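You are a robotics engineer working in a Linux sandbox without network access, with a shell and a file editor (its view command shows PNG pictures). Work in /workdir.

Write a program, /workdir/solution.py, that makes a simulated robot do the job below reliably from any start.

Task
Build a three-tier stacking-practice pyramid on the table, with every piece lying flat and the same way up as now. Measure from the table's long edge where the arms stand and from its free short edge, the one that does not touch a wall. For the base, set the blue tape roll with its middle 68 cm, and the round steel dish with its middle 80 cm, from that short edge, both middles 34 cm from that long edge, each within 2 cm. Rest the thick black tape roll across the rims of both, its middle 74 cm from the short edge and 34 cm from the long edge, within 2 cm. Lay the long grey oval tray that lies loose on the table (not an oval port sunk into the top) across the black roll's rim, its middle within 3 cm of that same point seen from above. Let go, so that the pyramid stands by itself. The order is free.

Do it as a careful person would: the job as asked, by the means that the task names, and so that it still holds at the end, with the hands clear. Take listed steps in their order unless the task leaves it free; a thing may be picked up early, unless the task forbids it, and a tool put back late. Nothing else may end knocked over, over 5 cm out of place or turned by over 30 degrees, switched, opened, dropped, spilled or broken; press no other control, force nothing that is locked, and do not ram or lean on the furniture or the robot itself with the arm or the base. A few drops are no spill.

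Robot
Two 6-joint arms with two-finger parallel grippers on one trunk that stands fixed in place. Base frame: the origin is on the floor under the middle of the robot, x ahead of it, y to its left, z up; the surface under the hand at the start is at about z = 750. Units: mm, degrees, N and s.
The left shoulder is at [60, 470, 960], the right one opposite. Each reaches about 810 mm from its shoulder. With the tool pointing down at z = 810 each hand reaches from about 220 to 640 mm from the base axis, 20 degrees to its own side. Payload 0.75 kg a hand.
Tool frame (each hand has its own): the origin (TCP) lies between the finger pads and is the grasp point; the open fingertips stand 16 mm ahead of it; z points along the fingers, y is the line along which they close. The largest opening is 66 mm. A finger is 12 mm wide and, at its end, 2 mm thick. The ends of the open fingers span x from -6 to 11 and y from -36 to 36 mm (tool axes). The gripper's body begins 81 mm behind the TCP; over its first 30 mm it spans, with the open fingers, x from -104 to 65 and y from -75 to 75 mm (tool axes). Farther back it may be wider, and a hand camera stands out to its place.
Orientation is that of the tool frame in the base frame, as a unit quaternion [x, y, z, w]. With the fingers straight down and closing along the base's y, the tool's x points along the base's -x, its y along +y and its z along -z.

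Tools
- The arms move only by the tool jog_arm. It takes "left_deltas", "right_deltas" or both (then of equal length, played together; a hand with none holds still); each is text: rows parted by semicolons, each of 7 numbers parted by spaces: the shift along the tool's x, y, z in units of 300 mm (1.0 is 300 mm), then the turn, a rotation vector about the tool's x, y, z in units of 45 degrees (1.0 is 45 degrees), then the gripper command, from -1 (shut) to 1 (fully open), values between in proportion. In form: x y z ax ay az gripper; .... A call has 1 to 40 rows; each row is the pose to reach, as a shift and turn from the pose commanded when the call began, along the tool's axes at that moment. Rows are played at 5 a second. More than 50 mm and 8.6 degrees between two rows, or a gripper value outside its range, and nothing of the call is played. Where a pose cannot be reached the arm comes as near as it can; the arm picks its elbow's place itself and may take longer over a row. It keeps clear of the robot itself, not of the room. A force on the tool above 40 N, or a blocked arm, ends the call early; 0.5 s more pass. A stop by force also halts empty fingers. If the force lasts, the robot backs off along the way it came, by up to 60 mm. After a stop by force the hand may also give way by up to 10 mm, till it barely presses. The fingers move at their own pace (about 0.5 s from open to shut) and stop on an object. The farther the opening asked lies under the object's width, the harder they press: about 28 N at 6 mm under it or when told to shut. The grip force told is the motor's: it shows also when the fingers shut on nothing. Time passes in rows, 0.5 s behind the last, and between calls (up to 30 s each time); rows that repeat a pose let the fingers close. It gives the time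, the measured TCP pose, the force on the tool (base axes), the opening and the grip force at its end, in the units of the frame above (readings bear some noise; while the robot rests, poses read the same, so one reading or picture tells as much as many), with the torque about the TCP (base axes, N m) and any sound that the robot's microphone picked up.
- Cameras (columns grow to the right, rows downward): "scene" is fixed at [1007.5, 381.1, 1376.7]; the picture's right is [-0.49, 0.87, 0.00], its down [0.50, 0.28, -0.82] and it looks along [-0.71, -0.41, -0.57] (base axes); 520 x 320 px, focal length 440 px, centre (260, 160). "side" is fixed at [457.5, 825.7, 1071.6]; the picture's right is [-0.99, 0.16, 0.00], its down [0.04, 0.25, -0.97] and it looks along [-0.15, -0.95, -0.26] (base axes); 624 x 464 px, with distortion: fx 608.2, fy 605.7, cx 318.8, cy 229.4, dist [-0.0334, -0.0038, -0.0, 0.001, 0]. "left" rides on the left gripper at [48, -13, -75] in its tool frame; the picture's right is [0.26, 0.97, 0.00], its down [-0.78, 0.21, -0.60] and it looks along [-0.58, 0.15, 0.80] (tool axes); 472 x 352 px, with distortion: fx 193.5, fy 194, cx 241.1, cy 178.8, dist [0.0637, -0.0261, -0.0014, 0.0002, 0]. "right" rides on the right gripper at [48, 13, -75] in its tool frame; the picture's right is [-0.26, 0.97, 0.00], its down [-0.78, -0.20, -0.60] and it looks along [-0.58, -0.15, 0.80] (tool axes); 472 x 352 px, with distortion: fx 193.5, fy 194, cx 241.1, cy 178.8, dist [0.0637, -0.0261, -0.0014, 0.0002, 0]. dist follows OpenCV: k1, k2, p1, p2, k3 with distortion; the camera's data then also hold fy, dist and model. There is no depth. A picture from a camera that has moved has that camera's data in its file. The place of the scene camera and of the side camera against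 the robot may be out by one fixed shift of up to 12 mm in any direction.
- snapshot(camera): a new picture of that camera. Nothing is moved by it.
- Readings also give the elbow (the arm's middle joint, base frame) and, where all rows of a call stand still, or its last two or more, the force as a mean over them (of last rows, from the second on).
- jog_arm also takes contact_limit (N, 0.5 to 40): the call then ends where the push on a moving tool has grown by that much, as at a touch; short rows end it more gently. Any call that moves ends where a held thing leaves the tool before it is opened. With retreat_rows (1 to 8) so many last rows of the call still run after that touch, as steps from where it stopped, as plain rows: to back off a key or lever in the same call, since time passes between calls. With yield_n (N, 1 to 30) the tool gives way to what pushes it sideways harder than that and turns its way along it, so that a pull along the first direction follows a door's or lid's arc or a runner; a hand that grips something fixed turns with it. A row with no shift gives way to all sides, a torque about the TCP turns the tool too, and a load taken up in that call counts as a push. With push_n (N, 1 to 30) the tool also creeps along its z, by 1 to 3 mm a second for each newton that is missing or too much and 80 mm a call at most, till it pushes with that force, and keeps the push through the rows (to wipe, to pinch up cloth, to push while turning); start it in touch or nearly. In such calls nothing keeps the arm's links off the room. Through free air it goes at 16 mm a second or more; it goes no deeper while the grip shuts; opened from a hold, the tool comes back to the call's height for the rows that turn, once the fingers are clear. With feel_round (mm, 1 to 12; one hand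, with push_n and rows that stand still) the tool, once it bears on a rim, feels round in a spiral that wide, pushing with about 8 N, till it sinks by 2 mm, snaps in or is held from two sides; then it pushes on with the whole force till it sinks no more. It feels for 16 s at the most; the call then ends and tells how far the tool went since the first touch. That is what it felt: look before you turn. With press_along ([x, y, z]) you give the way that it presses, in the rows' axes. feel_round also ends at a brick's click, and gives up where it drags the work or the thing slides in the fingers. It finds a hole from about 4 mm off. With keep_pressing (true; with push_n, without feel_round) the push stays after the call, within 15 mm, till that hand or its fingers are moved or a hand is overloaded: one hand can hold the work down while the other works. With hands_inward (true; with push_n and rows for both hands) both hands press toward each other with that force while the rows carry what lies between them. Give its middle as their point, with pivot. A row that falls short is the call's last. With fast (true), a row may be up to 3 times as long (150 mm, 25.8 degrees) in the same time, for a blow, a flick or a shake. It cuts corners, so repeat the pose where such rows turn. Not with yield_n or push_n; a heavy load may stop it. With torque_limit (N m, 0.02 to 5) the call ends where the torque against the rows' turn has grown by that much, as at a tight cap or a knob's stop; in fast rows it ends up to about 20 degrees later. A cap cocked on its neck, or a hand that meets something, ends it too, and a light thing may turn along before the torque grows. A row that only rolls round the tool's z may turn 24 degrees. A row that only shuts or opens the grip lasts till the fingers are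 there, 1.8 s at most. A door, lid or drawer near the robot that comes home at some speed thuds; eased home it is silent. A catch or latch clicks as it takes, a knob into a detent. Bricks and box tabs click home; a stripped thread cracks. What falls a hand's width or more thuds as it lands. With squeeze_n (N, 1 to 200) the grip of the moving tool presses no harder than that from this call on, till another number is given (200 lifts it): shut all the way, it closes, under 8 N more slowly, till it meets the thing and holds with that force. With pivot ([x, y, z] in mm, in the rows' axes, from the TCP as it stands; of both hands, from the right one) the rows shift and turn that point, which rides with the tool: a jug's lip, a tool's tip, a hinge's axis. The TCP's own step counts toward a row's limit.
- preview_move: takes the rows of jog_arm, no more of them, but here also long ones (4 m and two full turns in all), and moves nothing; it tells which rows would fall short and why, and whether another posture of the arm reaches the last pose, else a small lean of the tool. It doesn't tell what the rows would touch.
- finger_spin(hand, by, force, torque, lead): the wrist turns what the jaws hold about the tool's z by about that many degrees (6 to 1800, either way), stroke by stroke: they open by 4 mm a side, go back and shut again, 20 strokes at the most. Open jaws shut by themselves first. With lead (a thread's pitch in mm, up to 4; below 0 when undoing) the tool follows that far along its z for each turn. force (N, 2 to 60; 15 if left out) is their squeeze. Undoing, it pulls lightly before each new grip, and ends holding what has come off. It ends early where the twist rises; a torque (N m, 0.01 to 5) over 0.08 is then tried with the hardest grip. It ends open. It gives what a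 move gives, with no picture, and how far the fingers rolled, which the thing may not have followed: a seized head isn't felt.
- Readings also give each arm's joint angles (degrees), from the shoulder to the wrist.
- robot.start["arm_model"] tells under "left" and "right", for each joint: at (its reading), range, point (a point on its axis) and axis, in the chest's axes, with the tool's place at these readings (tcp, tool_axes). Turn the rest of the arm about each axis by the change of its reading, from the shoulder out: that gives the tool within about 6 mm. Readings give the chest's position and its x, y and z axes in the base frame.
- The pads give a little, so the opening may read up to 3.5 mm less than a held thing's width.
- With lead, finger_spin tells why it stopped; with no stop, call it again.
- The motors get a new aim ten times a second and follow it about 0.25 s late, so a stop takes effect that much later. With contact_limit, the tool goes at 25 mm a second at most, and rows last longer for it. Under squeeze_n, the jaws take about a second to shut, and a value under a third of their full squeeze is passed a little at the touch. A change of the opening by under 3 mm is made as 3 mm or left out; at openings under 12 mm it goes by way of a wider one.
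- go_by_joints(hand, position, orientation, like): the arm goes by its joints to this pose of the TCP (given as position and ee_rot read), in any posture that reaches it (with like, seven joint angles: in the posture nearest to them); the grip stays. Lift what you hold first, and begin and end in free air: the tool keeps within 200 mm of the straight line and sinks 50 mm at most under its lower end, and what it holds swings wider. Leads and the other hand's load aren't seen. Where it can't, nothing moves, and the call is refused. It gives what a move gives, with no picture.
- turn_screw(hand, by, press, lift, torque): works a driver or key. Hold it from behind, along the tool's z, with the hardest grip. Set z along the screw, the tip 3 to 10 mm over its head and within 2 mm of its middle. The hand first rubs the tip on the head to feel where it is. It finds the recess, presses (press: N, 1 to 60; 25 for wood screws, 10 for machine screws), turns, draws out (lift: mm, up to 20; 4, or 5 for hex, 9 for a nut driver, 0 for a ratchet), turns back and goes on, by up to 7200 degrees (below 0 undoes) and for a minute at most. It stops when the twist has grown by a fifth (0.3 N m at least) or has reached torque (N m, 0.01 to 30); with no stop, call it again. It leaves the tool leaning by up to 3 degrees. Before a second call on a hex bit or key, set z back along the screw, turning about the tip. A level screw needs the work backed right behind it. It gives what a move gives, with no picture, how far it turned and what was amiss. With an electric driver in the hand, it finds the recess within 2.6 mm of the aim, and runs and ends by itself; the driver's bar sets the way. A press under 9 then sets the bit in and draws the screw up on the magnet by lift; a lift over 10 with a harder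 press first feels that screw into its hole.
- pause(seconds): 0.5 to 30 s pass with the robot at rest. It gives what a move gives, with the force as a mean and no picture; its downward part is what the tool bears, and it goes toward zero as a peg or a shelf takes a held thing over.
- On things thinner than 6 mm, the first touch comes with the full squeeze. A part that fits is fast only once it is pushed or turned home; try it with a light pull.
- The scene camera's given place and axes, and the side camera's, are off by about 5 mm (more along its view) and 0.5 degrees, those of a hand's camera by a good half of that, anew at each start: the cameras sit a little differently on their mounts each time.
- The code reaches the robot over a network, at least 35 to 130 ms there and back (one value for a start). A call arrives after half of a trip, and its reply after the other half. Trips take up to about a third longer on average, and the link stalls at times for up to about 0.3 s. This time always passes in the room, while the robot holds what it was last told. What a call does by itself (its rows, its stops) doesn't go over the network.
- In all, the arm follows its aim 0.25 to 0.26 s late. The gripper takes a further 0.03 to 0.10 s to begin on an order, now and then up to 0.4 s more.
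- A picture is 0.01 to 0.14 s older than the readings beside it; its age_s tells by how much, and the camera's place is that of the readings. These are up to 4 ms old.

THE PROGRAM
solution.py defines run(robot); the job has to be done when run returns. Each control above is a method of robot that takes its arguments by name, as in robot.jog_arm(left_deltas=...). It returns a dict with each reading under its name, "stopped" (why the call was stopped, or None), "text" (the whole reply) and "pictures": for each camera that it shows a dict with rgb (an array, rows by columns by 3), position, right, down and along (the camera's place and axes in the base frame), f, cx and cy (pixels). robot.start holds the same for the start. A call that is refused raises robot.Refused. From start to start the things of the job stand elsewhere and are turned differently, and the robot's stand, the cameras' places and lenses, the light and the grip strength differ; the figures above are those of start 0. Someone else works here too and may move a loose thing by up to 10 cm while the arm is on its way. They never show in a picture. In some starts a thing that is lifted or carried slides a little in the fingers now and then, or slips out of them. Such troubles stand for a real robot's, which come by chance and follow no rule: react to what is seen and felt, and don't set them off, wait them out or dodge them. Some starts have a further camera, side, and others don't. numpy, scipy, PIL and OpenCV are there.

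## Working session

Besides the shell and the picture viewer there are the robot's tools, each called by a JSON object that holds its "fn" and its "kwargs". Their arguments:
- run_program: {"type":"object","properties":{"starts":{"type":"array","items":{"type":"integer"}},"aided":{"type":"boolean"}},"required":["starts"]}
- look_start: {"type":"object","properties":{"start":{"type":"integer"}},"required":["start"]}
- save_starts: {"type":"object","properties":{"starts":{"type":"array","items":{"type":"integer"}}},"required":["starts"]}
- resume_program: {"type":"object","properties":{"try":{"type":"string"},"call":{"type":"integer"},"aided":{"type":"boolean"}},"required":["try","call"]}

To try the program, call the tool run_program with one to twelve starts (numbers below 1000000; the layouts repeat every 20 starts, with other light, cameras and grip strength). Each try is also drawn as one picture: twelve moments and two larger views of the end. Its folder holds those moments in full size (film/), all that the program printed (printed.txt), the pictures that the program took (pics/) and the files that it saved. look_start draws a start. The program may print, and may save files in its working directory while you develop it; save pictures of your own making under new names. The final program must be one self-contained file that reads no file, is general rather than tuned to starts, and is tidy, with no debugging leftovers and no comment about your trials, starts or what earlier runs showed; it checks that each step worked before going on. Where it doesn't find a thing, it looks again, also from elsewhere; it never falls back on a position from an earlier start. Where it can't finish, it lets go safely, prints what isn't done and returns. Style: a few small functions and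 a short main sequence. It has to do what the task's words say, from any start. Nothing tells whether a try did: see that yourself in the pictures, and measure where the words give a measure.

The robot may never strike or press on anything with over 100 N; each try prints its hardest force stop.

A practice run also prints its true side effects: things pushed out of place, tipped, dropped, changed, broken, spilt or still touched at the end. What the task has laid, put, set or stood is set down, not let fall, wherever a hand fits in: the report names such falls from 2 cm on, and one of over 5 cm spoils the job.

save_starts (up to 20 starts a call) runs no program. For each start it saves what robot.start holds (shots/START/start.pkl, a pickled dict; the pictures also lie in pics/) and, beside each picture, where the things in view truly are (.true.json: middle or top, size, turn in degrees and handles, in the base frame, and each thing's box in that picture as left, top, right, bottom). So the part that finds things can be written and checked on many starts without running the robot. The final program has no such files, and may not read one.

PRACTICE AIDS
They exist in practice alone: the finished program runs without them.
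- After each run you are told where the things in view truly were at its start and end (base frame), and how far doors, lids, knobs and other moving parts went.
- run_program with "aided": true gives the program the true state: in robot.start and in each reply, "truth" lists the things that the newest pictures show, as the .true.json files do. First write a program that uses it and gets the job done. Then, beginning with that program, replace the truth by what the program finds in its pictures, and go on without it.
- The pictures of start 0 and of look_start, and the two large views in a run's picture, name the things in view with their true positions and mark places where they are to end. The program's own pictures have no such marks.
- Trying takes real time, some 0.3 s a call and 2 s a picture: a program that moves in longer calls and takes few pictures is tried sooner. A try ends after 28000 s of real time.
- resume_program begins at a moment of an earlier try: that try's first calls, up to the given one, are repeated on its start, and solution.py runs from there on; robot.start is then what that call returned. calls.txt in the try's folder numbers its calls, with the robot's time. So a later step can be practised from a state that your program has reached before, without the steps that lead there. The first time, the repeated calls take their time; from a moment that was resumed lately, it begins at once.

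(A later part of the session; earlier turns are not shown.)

{"fn": "run_program", "kwargs": {"starts": [109,110,111,112,113,114,115,116,117,118,119,107]}}

```text
start 109: the program ran to its end; ended at 205 s after 140 calls; force stops 0; side effects: none; picture: runs/011_start109/film.png
truly, at the start (base frame, mm): masking tape middle [267.0, 324.0, 762.0], turned 177.0 degrees; left table side top [600.0, 60.0, 750.0], turned -90.0 degrees; steel parts dish middle [384.0, -150.0, 762.0], turned -90.0 degrees; duct tape middle [330.0, 63.0, 774.0], turned -13.0 degrees; left cable port cover middle [256.0, -229.0, 761.0], turned -90.0 degrees; screw practice block middle [474.0, 400.0, 767.0], turned -90.0 degrees
truly, at the end (base frame, mm): masking tape middle [544.0, 121.0, 762.0], turned -164.0 degrees; left table side top [600.0, 60.0, 750.0], turned -90.0 degrees; steel parts dish middle [543.0, 1.0, 762.0], turned -117.0 degrees; duct tape middle [545.0, 53.0, 799.0], turned -20.0 degrees; left cable port cover middle [549.0, 55.0, 834.0], turned -138.0 degrees; big cross-head screw middle [474.0, 450.0, 788.0], turned to 1080.0 degrees (shut 0.0, open 1080.0); screw practice block middle [474.0, 400.0, 767.0], turned -90.0 degrees; steel stud plate middle [400.0, 650.0, 762.0], turned -90.0 degrees
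truly, parts that move: big cross-head screw turns from 0 (shut) to 1080 (open) degrees: 1080 at the start, 1080 to 1080 on the way, 1080 at the end; battery tester slider slides from 0 (shut) to 16 (open) mm: -0 at the start, -0 to -0 on the way, -0 at the end; small cross-head screw turns from 0 (shut) to 1080 (open) degrees: 1080 at the start, 1080 to 1080 on the way, 1080 at the end; slotted screw turns from 0 (shut) to 1080 (open) degrees: 1080 at the start, 1080 to 1080 on the way, 1080 at the end
The pyramid stands.

start 110: the program ran to its end; ended at 192 s after 131 calls; force stops 0; side effects: none; picture: runs/011_start110/film.png
truly, at the start (base frame, mm): masking tape middle [396.0, 130.0, 762.0], turned 90.0 degrees; left table side top [600.0, 60.0, 750.0], turned -90.0 degrees; steel parts dish middle [367.0, -150.0, 762.0], turned -90.0 degrees; duct tape middle [257.0, 146.0, 774.0], turned 102.0 degrees; left cable port cover middle [241.0, -111.0, 761.0], turned -90.0 degrees; slotted screw middle [457.0, 350.0, 787.0], turned to 1080.0 degrees (shut 0.0, open 1080.0); small cross-head screw middle [457.0, 400.0, 787.0], turned to 1080.0 degrees (shut 0.0, open 1080.0); screw practice block middle [457.0, 400.0, 767.0], turned -90.0 degrees; big cross-head screw middle [457.0, 450.0, 788.0], turned to 1080.0 degrees (shut 0.0, open 1080.0); right wing nut middle [400.0, 620.0, 771.0], turned -90.0 degrees; steel stud plate middle [400.0, 650.0, 762.0], turned -90.0 degrees
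truly, at the end (base frame, mm): masking tape middle [540.0, 122.0, 762.0], turned 120.0 degrees; left table side top [600.0, 60.0, 750.0], turned -90.0 degrees; steel parts dish middle [545.0, 4.0, 762.0], turned -73.0 degrees; duct tape middle [541.0, 61.0, 799.0], turned 102.0 degrees; left cable port cover middle [543.0, 62.0, 834.0], turned -30.0 degrees; big cross-head screw middle [457.0, 450.0, 788.0], turned to 1080.0 degrees (shut 0.0, open 1080.0); screw practice block middle [457.0, 400.0, 767.0], turned -90.0 degrees; steel stud plate middle [400.0, 650.0, 762.0], turned -90.0 degrees
truly, parts that move: slotted screw turns from 0 (shut) to 1080 (open) degrees: 1080 at the start, 1080 to 1080 on the way, 1080 at the end; small cross-head screw turns from 0 (shut) to 1080 (open) degrees: 1080 at the start, 1080 to 1080 on the way, 1080 at the end; big cross-head screw turns from 0 (shut) to 1080 (open) degrees: 1080 at the start, 1080 to 1080 on the way, 1080 at the end; battery tester slider slides from 0 (shut) to 16 (open) mm: -0 at the start, -0 to -0 on the way, -0 at the end
The pyramid stands.

start 111: the program ran to its end; ended at 203 s after 132 calls; force stops 0; side effects: none; picture: runs/011_start111/film.png
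truly, at the start (base frame, mm): masking tape middle [321.0, 185.0, 762.0], turned -168.0 degrees; left table side top [600.0, -40.0, 750.0], turned -90.0 degrees; steel parts dish middle [405.0, -250.0, 762.0], turned -90.0 degrees; duct tape middle [358.0, -13.0, 774.0], turned 27.0 degrees; left cable port cover middle [235.0, -258.0, 761.0], turned -90.0 degrees; slotted screw middle [495.0, 250.0, 787.0], turned to 1080.0 degrees (shut 0.0, open 1080.0); small cross-head screw middle [495.0, 300.0, 787.0], turned to 1080.0 degrees (shut 0.0, open 1080.0); screw practice block middle [495.0, 300.0, 767.0], turned -90.0 degrees
truly, at the end (base frame, mm): masking tape middle [548.0, 21.0, 762.0], turned -160.0 degrees; left table side top [600.0, -40.0, 750.0], turned -90.0 degrees; steel parts dish middle [542.0, -94.0, 762.0], turned -102.0 degrees; duct tape middle [542.0, -38.0, 799.0], turned 28.0 degrees; left cable port cover middle [541.0, -40.0, 834.0], turned -151.0 degrees; big cross-head screw middle [495.0, 350.0, 788.0], turned to 1080.0 degrees (shut 0.0, open 1080.0); right wing nut middle [400.0, 520.0, 771.0], turned -90.0 degrees; small cross-head screw middle [495.0, 300.0, 787.0], turned to 1080.0 degrees (shut 0.0, open 1080.0); slotted screw middle [495.0, 250.0, 787.0], turned to 1080.0 degrees (shut 0.0, open 1080.0); screw practice block middle [495.0, 300.0, 767.0], turned -90.0 degrees; steel stud plate middle [400.0, 550.0, 762.0], turned -90.0 degrees; left wing nut middle [400.0, 580.0, 771.0], turned -90.0 degrees; battery tester slider middle [575.0, 602.0, 778.0], slid to -0.0 (shut 0.0, open 16.0)
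truly, parts that move: slotted screw turns from 0 (shut) to 1080 (open) degrees: 1080 at the start, 1080 to 1080 on the way, 1080 at the end; small cross-head screw turns from 0 (shut) to 1080 (open) degrees: 1080 at the start, 1080 to 1080 on the way, 1080 at the end; big cross-head screw turns from 0 (shut) to 1080 (open) degrees: 1080 at the start, 1080 to 1080 on the way, 1080 at the end; battery tester slider slides from 0 (shut) to 16 (open) mm: -0 at the start, -0 to -0 on the way, -0 at the end; test box switch turns from -9 (shut) to 9 (open) degrees: -9 at the start, -9 to -9 on the way, -9 at the end
The pyramid stands.

start 112: the program ran to its end; ended at 196 s after 135 calls; force stops 0; side effects: none; picture: runs/011_start112/film.png
truly, at the start (base frame, mm): masking tape middle [341.0, 179.0, 762.0], turned 102.0 degrees; left table side top [550.0, 10.0, 750.0], turned -90.0 degrees; steel parts dish middle [376.0, -200.0, 762.0], turned -90.0 degrees; duct tape middle [274.0, -11.0, 774.0], turned -24.0 degrees; left cable port cover middle [254.0, -203.0, 761.0], turned -90.0 degrees; slotted screw middle [466.0, 300.0, 787.0], turned to 1080.0 degrees (shut 0.0, open 1080.0); small cross-head screw middle [466.0, 350.0, 787.0], turned to 1080.0 degrees (shut 0.0, open 1080.0); screw practice block middle [466.0, 350.0, 767.0], turned -90.0 degrees
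truly, at the end (base frame, mm): masking tape middle [491.0, 69.0, 762.0], turned 86.0 degrees; left table side top [550.0, 10.0, 750.0], turned -90.0 degrees; steel parts dish middle [492.0, -51.0, 762.0], turned -116.0 degrees; duct tape middle [489.0, 9.0, 799.0], turned -25.0 degrees; left cable port cover middle [488.0, 9.0, 834.0], turned -151.0 degrees; small cross-head screw middle [466.0, 350.0, 787.0], turned to 1080.0 degrees (shut 0.0, open 1080.0); slotted screw middle [466.0, 300.0, 787.0], turned to 1080.0 degrees (shut 0.0, open 1080.0); screw practice block middle [466.0, 350.0, 767.0], turned -90.0 degrees; steel stud plate middle [350.0, 600.0, 762.0], turned -90.0 degrees; battery tester slider middle [525.0, 652.0, 778.0], slid to -0.0 (shut 0.0, open 16.0); battery tester middle [550.0, 620.0, 765.0], turned -90.0 degrees
truly, parts that move: slotted screw turns from 0 (shut) to 1080 (open) degrees: 1080 at the start, 1080 to 1080 on the way, 1080 at the end; small cross-head screw turns from 0 (shut) to 1080 (open) degrees: 1080 at the start, 1080 to 1080 on the way, 1080 at the end; big cross-head screw turns from 0 (shut) to 1080 (open) degrees: 1080 at the start, 1080 to 1080 on the way, 1080 at the end; battery tester slider slides from 0 (shut) to 16 (open) mm: -0 at the start, -0 to -0 on the way, -0 at the end
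Looking again: the steel dish is not where it was.
The pyramid stands.

start 113: the program ran to its end; ended at 205 s after 135 calls; force stops 0; side effects: none; picture: runs/011_start113/film.png
truly, at the start (base frame, mm): masking tape middle [338.0, 313.0, 762.0], turned -6.0 degrees; left table side top [550.0, 10.0, 750.0], turned -90.0 degrees; steel parts dish middle [501.0, -200.0, 762.0], turned 0.0 degrees; duct tape middle [277.0, 19.0, 774.0], turned -11.0 degrees; left cable port cover middle [292.0, -172.0, 761.0], turned -90.0 degrees; screw practice block middle [520.0, 383.0, 767.0], turned -90.0 degrees
truly, at the end (base frame, mm): masking tape middle [496.0, 74.0, 762.0], turned -6.0 degrees; left table side top [550.0, 10.0, 750.0], turned -90.0 degrees; steel parts dish middle [494.0, -50.0, 762.0], turned 1.0 degrees; duct tape middle [492.0, 14.0, 799.0], turned -8.0 degrees; left cable port cover middle [493.0, 13.0, 834.0], turned -105.0 degrees; big cross-head screw middle [520.0, 433.0, 788.0], turned to 1080.0 degrees (shut 0.0, open 1080.0); right wing nut middle [350.0, 570.0, 771.0], turned -90.0 degrees; screw practice block middle [520.0, 383.0, 767.0], turned -90.0 degrees; steel stud plate middle [350.0, 600.0, 762.0], turned -90.0 degrees; left wing nut middle [350.0, 630.0, 771.0], turned -90.0 degrees; battery tester slider middle [525.0, 652.0, 778.0], slid to -0.0 (shut 0.0, open 16.0); battery tester middle [550.0, 620.0, 765.0], turned -90.0 degrees
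truly, parts that move: big cross-head screw turns from 0 (shut) to 1080 (open) degrees: 1080 at the start, 1080 to 1080 on the way, 1080 at the end; battery tester slider slides from 0 (shut) to 16 (open) mm: -0 at the start, -0 to -0 on the way, -0 at the end; small cross-head screw turns from 0 (shut) to 1080 (open) degrees: 1080 at the start, 1080 to 1080 on the way, 1080 at the end; test box switch turns from -9 (shut) to 9 (open) degrees: -9 at the start, -9 to -9 on the way, -9 at the end; slotted screw turns from 0 (shut) to 1080 (open) degrees: 1080 at the start, 1080 to 1080 on the way, 1080 at the end
The pyramid stands.

start 114: the program ran to its end; ended at 195 s after 137 calls; force stops 0; side effects: none; picture: runs/011_start114/film.png
truly, at the start (base frame, mm): masking tape middle [248.0, 379.0, 762.0], turned 3.0 degrees; left table side top [500.0, 110.0, 750.0], turned -90.0 degrees; steel parts dish middle [430.0, -75.0, 762.0], turned 6.0 degrees; duct tape middle [285.0, 195.0, 774.0], turned 132.0 degrees; left cable port cover middle [254.0, -130.0, 761.0], turned -90.0 degrees; screw practice block middle [470.0, 512.0, 767.0], turned -90.0 degrees; big cross-head screw middle [470.0, 562.0, 788.0], turned to 1080.0 degrees (shut 0.0, open 1080.0)
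truly, at the end (base frame, mm): masking tape middle [447.0, 175.0, 762.0], turned 5.0 degrees; left table side top [500.0, 110.0, 750.0], turned -90.0 degrees; steel parts dish middle [444.0, 50.0, 762.0], turned -10.0 degrees; duct tape middle [447.0, 116.0, 799.0], turned 130.0 degrees; left cable port cover middle [446.0, 107.0, 834.0], turned -87.0 degrees; screw practice block middle [470.0, 512.0, 767.0], turned -90.0 degrees; big cross-head screw middle [470.0, 562.0, 788.0], turned to 1080.0 degrees (shut 0.0, open 1080.0); right wing nut middle [300.0, 670.0, 771.0], turned -90.0 degrees; big cross-head screwdriver middle [395.0, -675.0, 760.0], turned -72.0 degrees; mains tester screwdriver middle [464.0, -669.0, 756.0], turned -61.0 degrees; steel stud plate middle [300.0, 700.0, 762.0], turned -90.0 degrees; left wing nut middle [300.0, 730.0, 771.0], turned -90.0 degrees
truly, parts that move: big cross-head screw turns from 0 (shut) to 1080 (open) degrees: 1080 at the start, 1080 to 1080 on the way, 1080 at the end; left tray link turns from 0 (shut) to 120 (open) degrees: 120 at the start, 120 to 120 on the way, 120 at the end; slotted screw turns from 0 (shut) to 1080 (open) degrees: 1080 at the start, 1080 to 1080 on the way, 1080 at the end; battery tester slider slides from 0 (shut) to 16 (open) mm: -0 at the start, -0 to -0 on the way, -0 at the end; small cross-head screw turns from 0 (shut) to 1080 (open) degrees: 1080 at the start, 1080 to 1080 on the way, 1080 at the end; test box switch turns from -9 (shut) to 9 (open) degrees: -9 at the start, -9 to -9 on the way, -9 at the end; toolbox latch turns from 0 (shut) to 160 (open) degrees: 160 at the start, 160 to 160 on the way, 160 at the end
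Looking again: the blue tape roll is not where it was.
The pyramid stands.

start 115: the program ran to its end; ended at 178 s after 124 calls; force stops 0; side effects: none; picture: runs/011_start115/film.png
truly, at the start (base frame, mm): masking tape middle [322.0, 216.0, 762.0], turned 1.0 degrees; left table side top [500.0, 10.0, 750.0], turned -90.0 degrees; steel parts dish middle [413.0, -109.0, 762.0], turned 101.0 degrees; duct tape middle [259.0, 13.0, 774.0], turned 75.0 degrees; left cable port cover middle [267.0, -267.0, 761.0], turned -90.0 degrees; screw practice block middle [439.0, 350.0, 767.0], turned -90.0 degrees; big cross-head screw middle [439.0, 400.0, 788.0], turned to 1080.0 degrees (shut 0.0, open 1080.0)
truly, at the end (base frame, mm): masking tape middle [440.0, 74.0, 762.0], turned 1.0 degrees; left table side top [500.0, 10.0, 750.0], turned -90.0 degrees; steel parts dish middle [438.0, -49.0, 762.0], turned 103.0 degrees; duct tape middle [438.0, 13.0, 799.0], turned 105.0 degrees; left cable port cover middle [435.0, 11.0, 834.0], turned -45.0 degrees; big cross-head screw middle [439.0, 400.0, 788.0], turned to 1080.0 degrees (shut 0.0, open 1080.0); screw practice block middle [439.0, 350.0, 767.0], turned -90.0 degrees; right wing nut middle [300.0, 570.0, 771.0], turned -90.0 degrees; steel stud plate middle [300.0, 600.0, 762.0], turned -90.0 degrees; left wing nut middle [300.0, 630.0, 771.0], turned -90.0 degrees; battery tester slider middle [475.0, 652.0, 778.0], slid to -0.0 (shut 0.0, open 16.0); battery tester middle [500.0, 620.0, 765.0], turned -90.0 degrees; double-a battery middle [608.0, 572.0, 757.0], turned 8.0 degrees
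truly, parts that move: big cross-head screw turns from 0 (shut) to 1080 (open) degrees: 1080 at the start, 1080 to 1080 on the way, 1080 at the end; battery tester slider slides from 0 (shut) to 16 (open) mm: -0 at the start, -0 to -0 on the way, -0 at the end; slotted screw turns from 0 (shut) to 1080 (open) degrees: 1080 at the start, 1080 to 1080 on the way, 1080 at the end
The pyramid stands.

start 116: the program ran to its end; ended at 234 s after 157 calls; force stops 0; side effects: none; picture: runs/011_start116/film.png
truly, at the start (base frame, mm): masking tape middle [370.0, 249.0, 762.0], turned -90.0 degrees; left table side top [550.0, 10.0, 750.0], turned -90.0 degrees; steel parts dish middle [449.0, -60.0, 762.0], turned -102.0 degrees; duct tape middle [257.0, 86.0, 774.0], turned -143.0 degrees; left cable port cover middle [222.0, -155.0, 761.0], turned -90.0 degrees; screw practice block middle [520.0, 409.0, 767.0], turned -90.0 degrees
truly, at the end (base frame, mm): masking tape middle [494.0, 68.0, 762.0], turned -108.0 degrees; left table side top [550.0, 10.0, 750.0], turned -90.0 degrees; steel parts dish middle [494.0, -47.0, 762.0], turned -105.0 degrees; duct tape middle [490.0, 11.0, 799.0], turned -143.0 degrees; left cable port cover middle [490.0, 11.0, 834.0], turned -151.0 degrees; right wing nut middle [350.0, 570.0, 771.0], turned -90.0 degrees; screw practice block middle [520.0, 409.0, 767.0], turned -90.0 degrees; steel stud plate middle [350.0, 600.0, 762.0], turned -90.0 degrees; left wing nut middle [350.0, 630.0, 771.0], turned -90.0 degrees; battery tester slider middle [525.0, 652.0, 778.0], slid to -0.0 (shut 0.0, open 16.0); battery tester middle [550.0, 620.0, 765.0], turned -90.0 degrees
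truly, parts that move: big cross-head screw turns from 0 (shut) to 1080 (open) degrees: 1080 at the start, 1080 to 1080 on the way, 1080 at the end; battery tester slider slides from 0 (shut) to 16 (open) mm: -0 at the start, -0 to -0 on the way, -0 at the end; test box switch turns from -9 (shut) to 9 (open) degrees: -9 at the start, -9 to -9 on the way, -9 at the end; slotted screw turns from 0 (shut) to 1080 (open) degrees: 1080 at the start, 1080 to 1080 on the way, 1080 at the end; small cross-head screw turns from 0 (shut) to 1080 (open) degrees: 1080 at the start, 1080 to 1080 on the way, 1080 at the end
Looking again: the blue tape roll is not where it was.
The pyramid stands.

start 117: the program ran to its end; ended at 209 s after 139 calls; force stops 0; side effects: none; picture: runs/011_start117/film.png
truly, at the start (base frame, mm): masking tape middle [373.0, 154.0, 762.0], turned -13.0 degrees; left table side top [600.0, -40.0, 750.0], turned -90.0 degrees; steel parts dish middle [425.0, -250.0, 762.0], turned -90.0 degrees; duct tape middle [368.0, -106.0, 774.0], turned -116.0 degrees; left cable port cover middle [230.0, -268.0, 761.0], turned -90.0 degrees; screw practice block middle [515.0, 300.0, 767.0], turned -90.0 degrees
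truly, at the end (base frame, mm): masking tape middle [546.0, 21.0, 762.0], turned -13.0 degrees; left table side top [600.0, -40.0, 750.0], turned -90.0 degrees; steel parts dish middle [545.0, -94.0, 762.0], turned -86.0 degrees; duct tape middle [546.0, -37.0, 799.0], turned -116.0 degrees; left cable port cover middle [541.0, -37.0, 834.0], turned -153.0 degrees; right wing nut middle [400.0, 520.0, 771.0], turned -90.0 degrees; big cross-head screw middle [515.0, 350.0, 788.0], turned to 1080.0 degrees (shut 0.0, open 1080.0); steel stud plate middle [400.0, 550.0, 762.0], turned -90.0 degrees; left wing nut middle [400.0, 580.0, 771.0], turned -90.0 degrees; screw practice block middle [515.0, 300.0, 767.0], turned -90.0 degrees; battery tester slider middle [575.0, 603.0, 778.0], slid to -0.0 (shut 0.0, open 16.0); battery tester middle [600.0, 570.0, 765.0], turned -90.0 degrees
truly, parts that move: big cross-head screw turns from 0 (shut) to 1080 (open) degrees: 1080 at the start, 1080 to 1080 on the way, 1080 at the end; battery tester slider slides from 0 (shut) to 16 (open) mm: -0 at the start, -0 to -0 on the way, -0 at the end; slotted screw turns from 0 (shut) to 1080 (open) degrees: 1080 at the start, 1080 to 1080 on the way, 1080 at the end
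Looking again: the steel dish is not where it was.
The pyramid stands.

start 118: the program ran to its end; ended at 200 s after 137 calls; force stops 0; side effects: none; picture: runs/011_start118/film.png
truly, at the start (base frame, mm): masking tape middle [276.0, 260.0, 762.0], turned -92.0 degrees; left table side top [500.0, 110.0, 750.0], turned -90.0 degrees; steel parts dish middle [391.0, -81.0, 762.0], turned 84.0 degrees; duct tape middle [279.0, 65.0, 774.0], turned 99.0 degrees; left cable port cover middle [246.0, -203.0, 761.0], turned -90.0 degrees; slotted screw middle [470.0, 337.0, 787.0], turned to 1080.0 degrees (shut 0.0, open 1080.0); small cross-head screw middle [470.0, 387.0, 787.0], turned to 1080.0 degrees (shut 0.0, open 1080.0); screw practice block middle [470.0, 387.0, 767.0], turned -90.0 degrees
truly, at the end (base frame, mm): masking tape middle [443.0, 174.0, 762.0], turned -92.0 degrees; left table side top [500.0, 110.0, 750.0], turned -90.0 degrees; steel parts dish middle [443.0, 51.0, 762.0], turned 83.0 degrees; duct tape middle [444.0, 114.0, 799.0], turned 97.0 degrees; left cable port cover middle [445.0, 110.0, 834.0], turned -136.0 degrees; small cross-head screw middle [470.0, 387.0, 787.0], turned to 1080.0 degrees (shut 0.0, open 1080.0); slotted screw middle [470.0, 337.0, 787.0], turned to 1080.0 degrees (shut 0.0, open 1080.0); screw practice block middle [470.0, 387.0, 767.0], turned -90.0 degrees; big cross-head screwdriver middle [395.0, -675.0, 760.0], turned -72.0 degrees; left tray link middle [658.0, -557.0, 851.0], turned to 120.0 degrees (shut 0.0, open 120.0); mains tester screwdriver middle [464.0, -669.0, 756.0], turned -61.0 degrees; toolbox latch middle [541.0, -689.0, 810.0], turned to 160.0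 degrees (shut 0.0, open 160.0); steel stud plate middle [300.0, 700.0, 762.0], turned -90.0 degrees
truly, parts that move: slotted screw turns from 0 (shut) to 1080 (open) degrees: 1080 at the start, 1080 to 1080 on the way, 1080 at the end; small cross-head screw turns from 0 (shut) to 1080 (open) degrees: 1080 at the start, 1080 to 1080 on the way, 1080 at the end; left tray link turns from 0 (shut) to 120 (open) degrees: 120 at the start, 120 to 120 on the way, 120 at the end; toolbox latch turns from 0 (shut) to 160 (open) degrees: 160 at the start, 160 to 160 on the way, 160 at the end; big cross-head screw turns from 0 (shut) to 1080 (open) degrees: 1080 at the start, 1080 to 1080 on the way, 1080 at the end; battery tester slider slides from 0 (shut) to 16 (open) mm: -0 at the start, -0 to -0 on the way, -0 at the end
Looking again: the oval tray is not where it was.
The pyramid stands.

start 119: the program ran to its end; ended at 186 s after 129 calls; force stops 0; side effects: none; picture: runs/011_start119/film.png
truly, at the start (base frame, mm): masking tape middle [287.0, 190.0, 762.0], turned 97.0 degrees; left table side top [550.0, 10.0, 750.0], turned -90.0 degrees; steel parts dish middle [517.0, -182.0, 762.0], turned -176.0 degrees; duct tape middle [296.0, -61.0, 774.0], turned 16.0 degrees; left cable port cover middle [291.0, -319.0, 761.0], turned -90.0 degrees; screw practice block middle [520.0, 271.0, 767.0], turned -90.0 degrees; big cross-head screw middle [520.0, 321.0, 788.0], turned to 1080.0 degrees (shut 0.0, open 1080.0)
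truly, at the end (base frame, mm): masking tape middle [490.0, 71.0, 762.0], turned 81.0 degrees; left table side top [550.0, 10.0, 750.0], turned -90.0 degrees; steel parts dish middle [490.0, -49.0, 762.0], turned 180.0 degrees; duct tape middle [491.0, 10.0, 799.0], turned 31.0 degrees; left cable port cover middle [491.0, 11.0, 834.0], turned -104.0 degrees; right wing nut middle [350.0, 570.0, 771.0], turned -90.0 degrees; big cross-head screw middle [520.0, 321.0, 788.0], turned to 1080.0 degrees (shut 0.0, open 1080.0); steel stud plate middle [350.0, 600.0, 762.0], turned -90.0 degrees; screw practice block middle [520.0, 271.0, 767.0], turned -90.0 degrees; left wing nut middle [350.0, 630.0, 771.0], turned -90.0 degrees; battery tester slider middle [525.0, 652.0, 778.0], slid to -0.0 (shut 0.0, open 16.0); battery tester middle [550.0, 620.0, 765.0], turned -90.0 degrees
truly, parts that move: big cross-head screw turns from 0 (shut) to 1080 (open) degrees: 1080 at the start, 1080 to 1080 on the way, 1080 at the end; slotted screw turns from 0 (shut) to 1080 (open) degrees: 1080 at the start, 1080 to 1080 on the way, 1080 at the end; battery tester slider slides from 0 (shut) to 16 (open) mm: -0 at the start, -0 to -0 on the way, -0 at the end
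The pyramid stands.

start 107: the program ran to its end; ended at 239 s after 156 calls; force stops 0; side effects: none; picture: runs/011_start107/film.png
truly, at the start (base frame, mm): masking tape middle [480.0, 93.0, 762.0], turned -13.0 degrees; left table side top [650.0, 110.0, 750.0], turned -90.0 degrees; steel parts dish middle [530.0, -178.0, 762.0], turned -90.0 degrees; duct tape middle [314.0, 57.0, 774.0], turned 11.0 degrees; left cable port cover middle [303.0, -189.0, 761.0], turned -90.0 degrees; screw practice block middle [620.0, 372.0, 767.0], turned -90.0 degrees; big cross-head screw middle [620.0, 422.0, 788.0], turned to 1080.0 degrees (shut 0.0, open 1080.0)
truly, at the end (base frame, mm): masking tape middle [594.0, 174.0, 762.0], turned -11.0 degrees; left table side top [650.0, 110.0, 750.0], turned -90.0 degrees; steel parts dish middle [594.0, 55.0, 762.0], turned -14.0 degrees; duct tape middle [592.0, 115.0, 799.0], turned 13.0 degrees; left cable port cover middle [587.0, 115.0, 834.0], turned -50.0 degrees; big cross-head screw middle [620.0, 422.0, 788.0], turned to 1080.0 degrees (shut 0.0, open 1080.0); slotted screw middle [620.0, 322.0, 787.0], turned to 1080.0 degrees (shut 0.0, open 1080.0); screw practice block middle [620.0, 372.0, 767.0], turned -90.0 degrees; right wing nut middle [450.0, 670.0, 771.0], turned -90.0 degrees; steel stud plate middle [450.0, 700.0, 762.0], turned -90.0 degrees
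truly, parts that move: big cross-head screw turns from 0 (shut) to 1080 (open) degrees: 1080 at the start, 1080 to 1080 on the way, 1080 at the end; battery tester slider slides from 0 (shut) to 16 (open) mm: -0 at the start, -0 to -0 on the way, -0 at the end; slotted screw turns from 0 (shut) to 1080 (open) degrees: 1080 at the start, 1080 to 1080 on the way, 1080 at the end; small cross-head screw turns from 0 (shut) to 1080 (open) degrees: 1080 at the start, 1080 to 1080 on the way, 1080 at the end
The pyramid stands.
```

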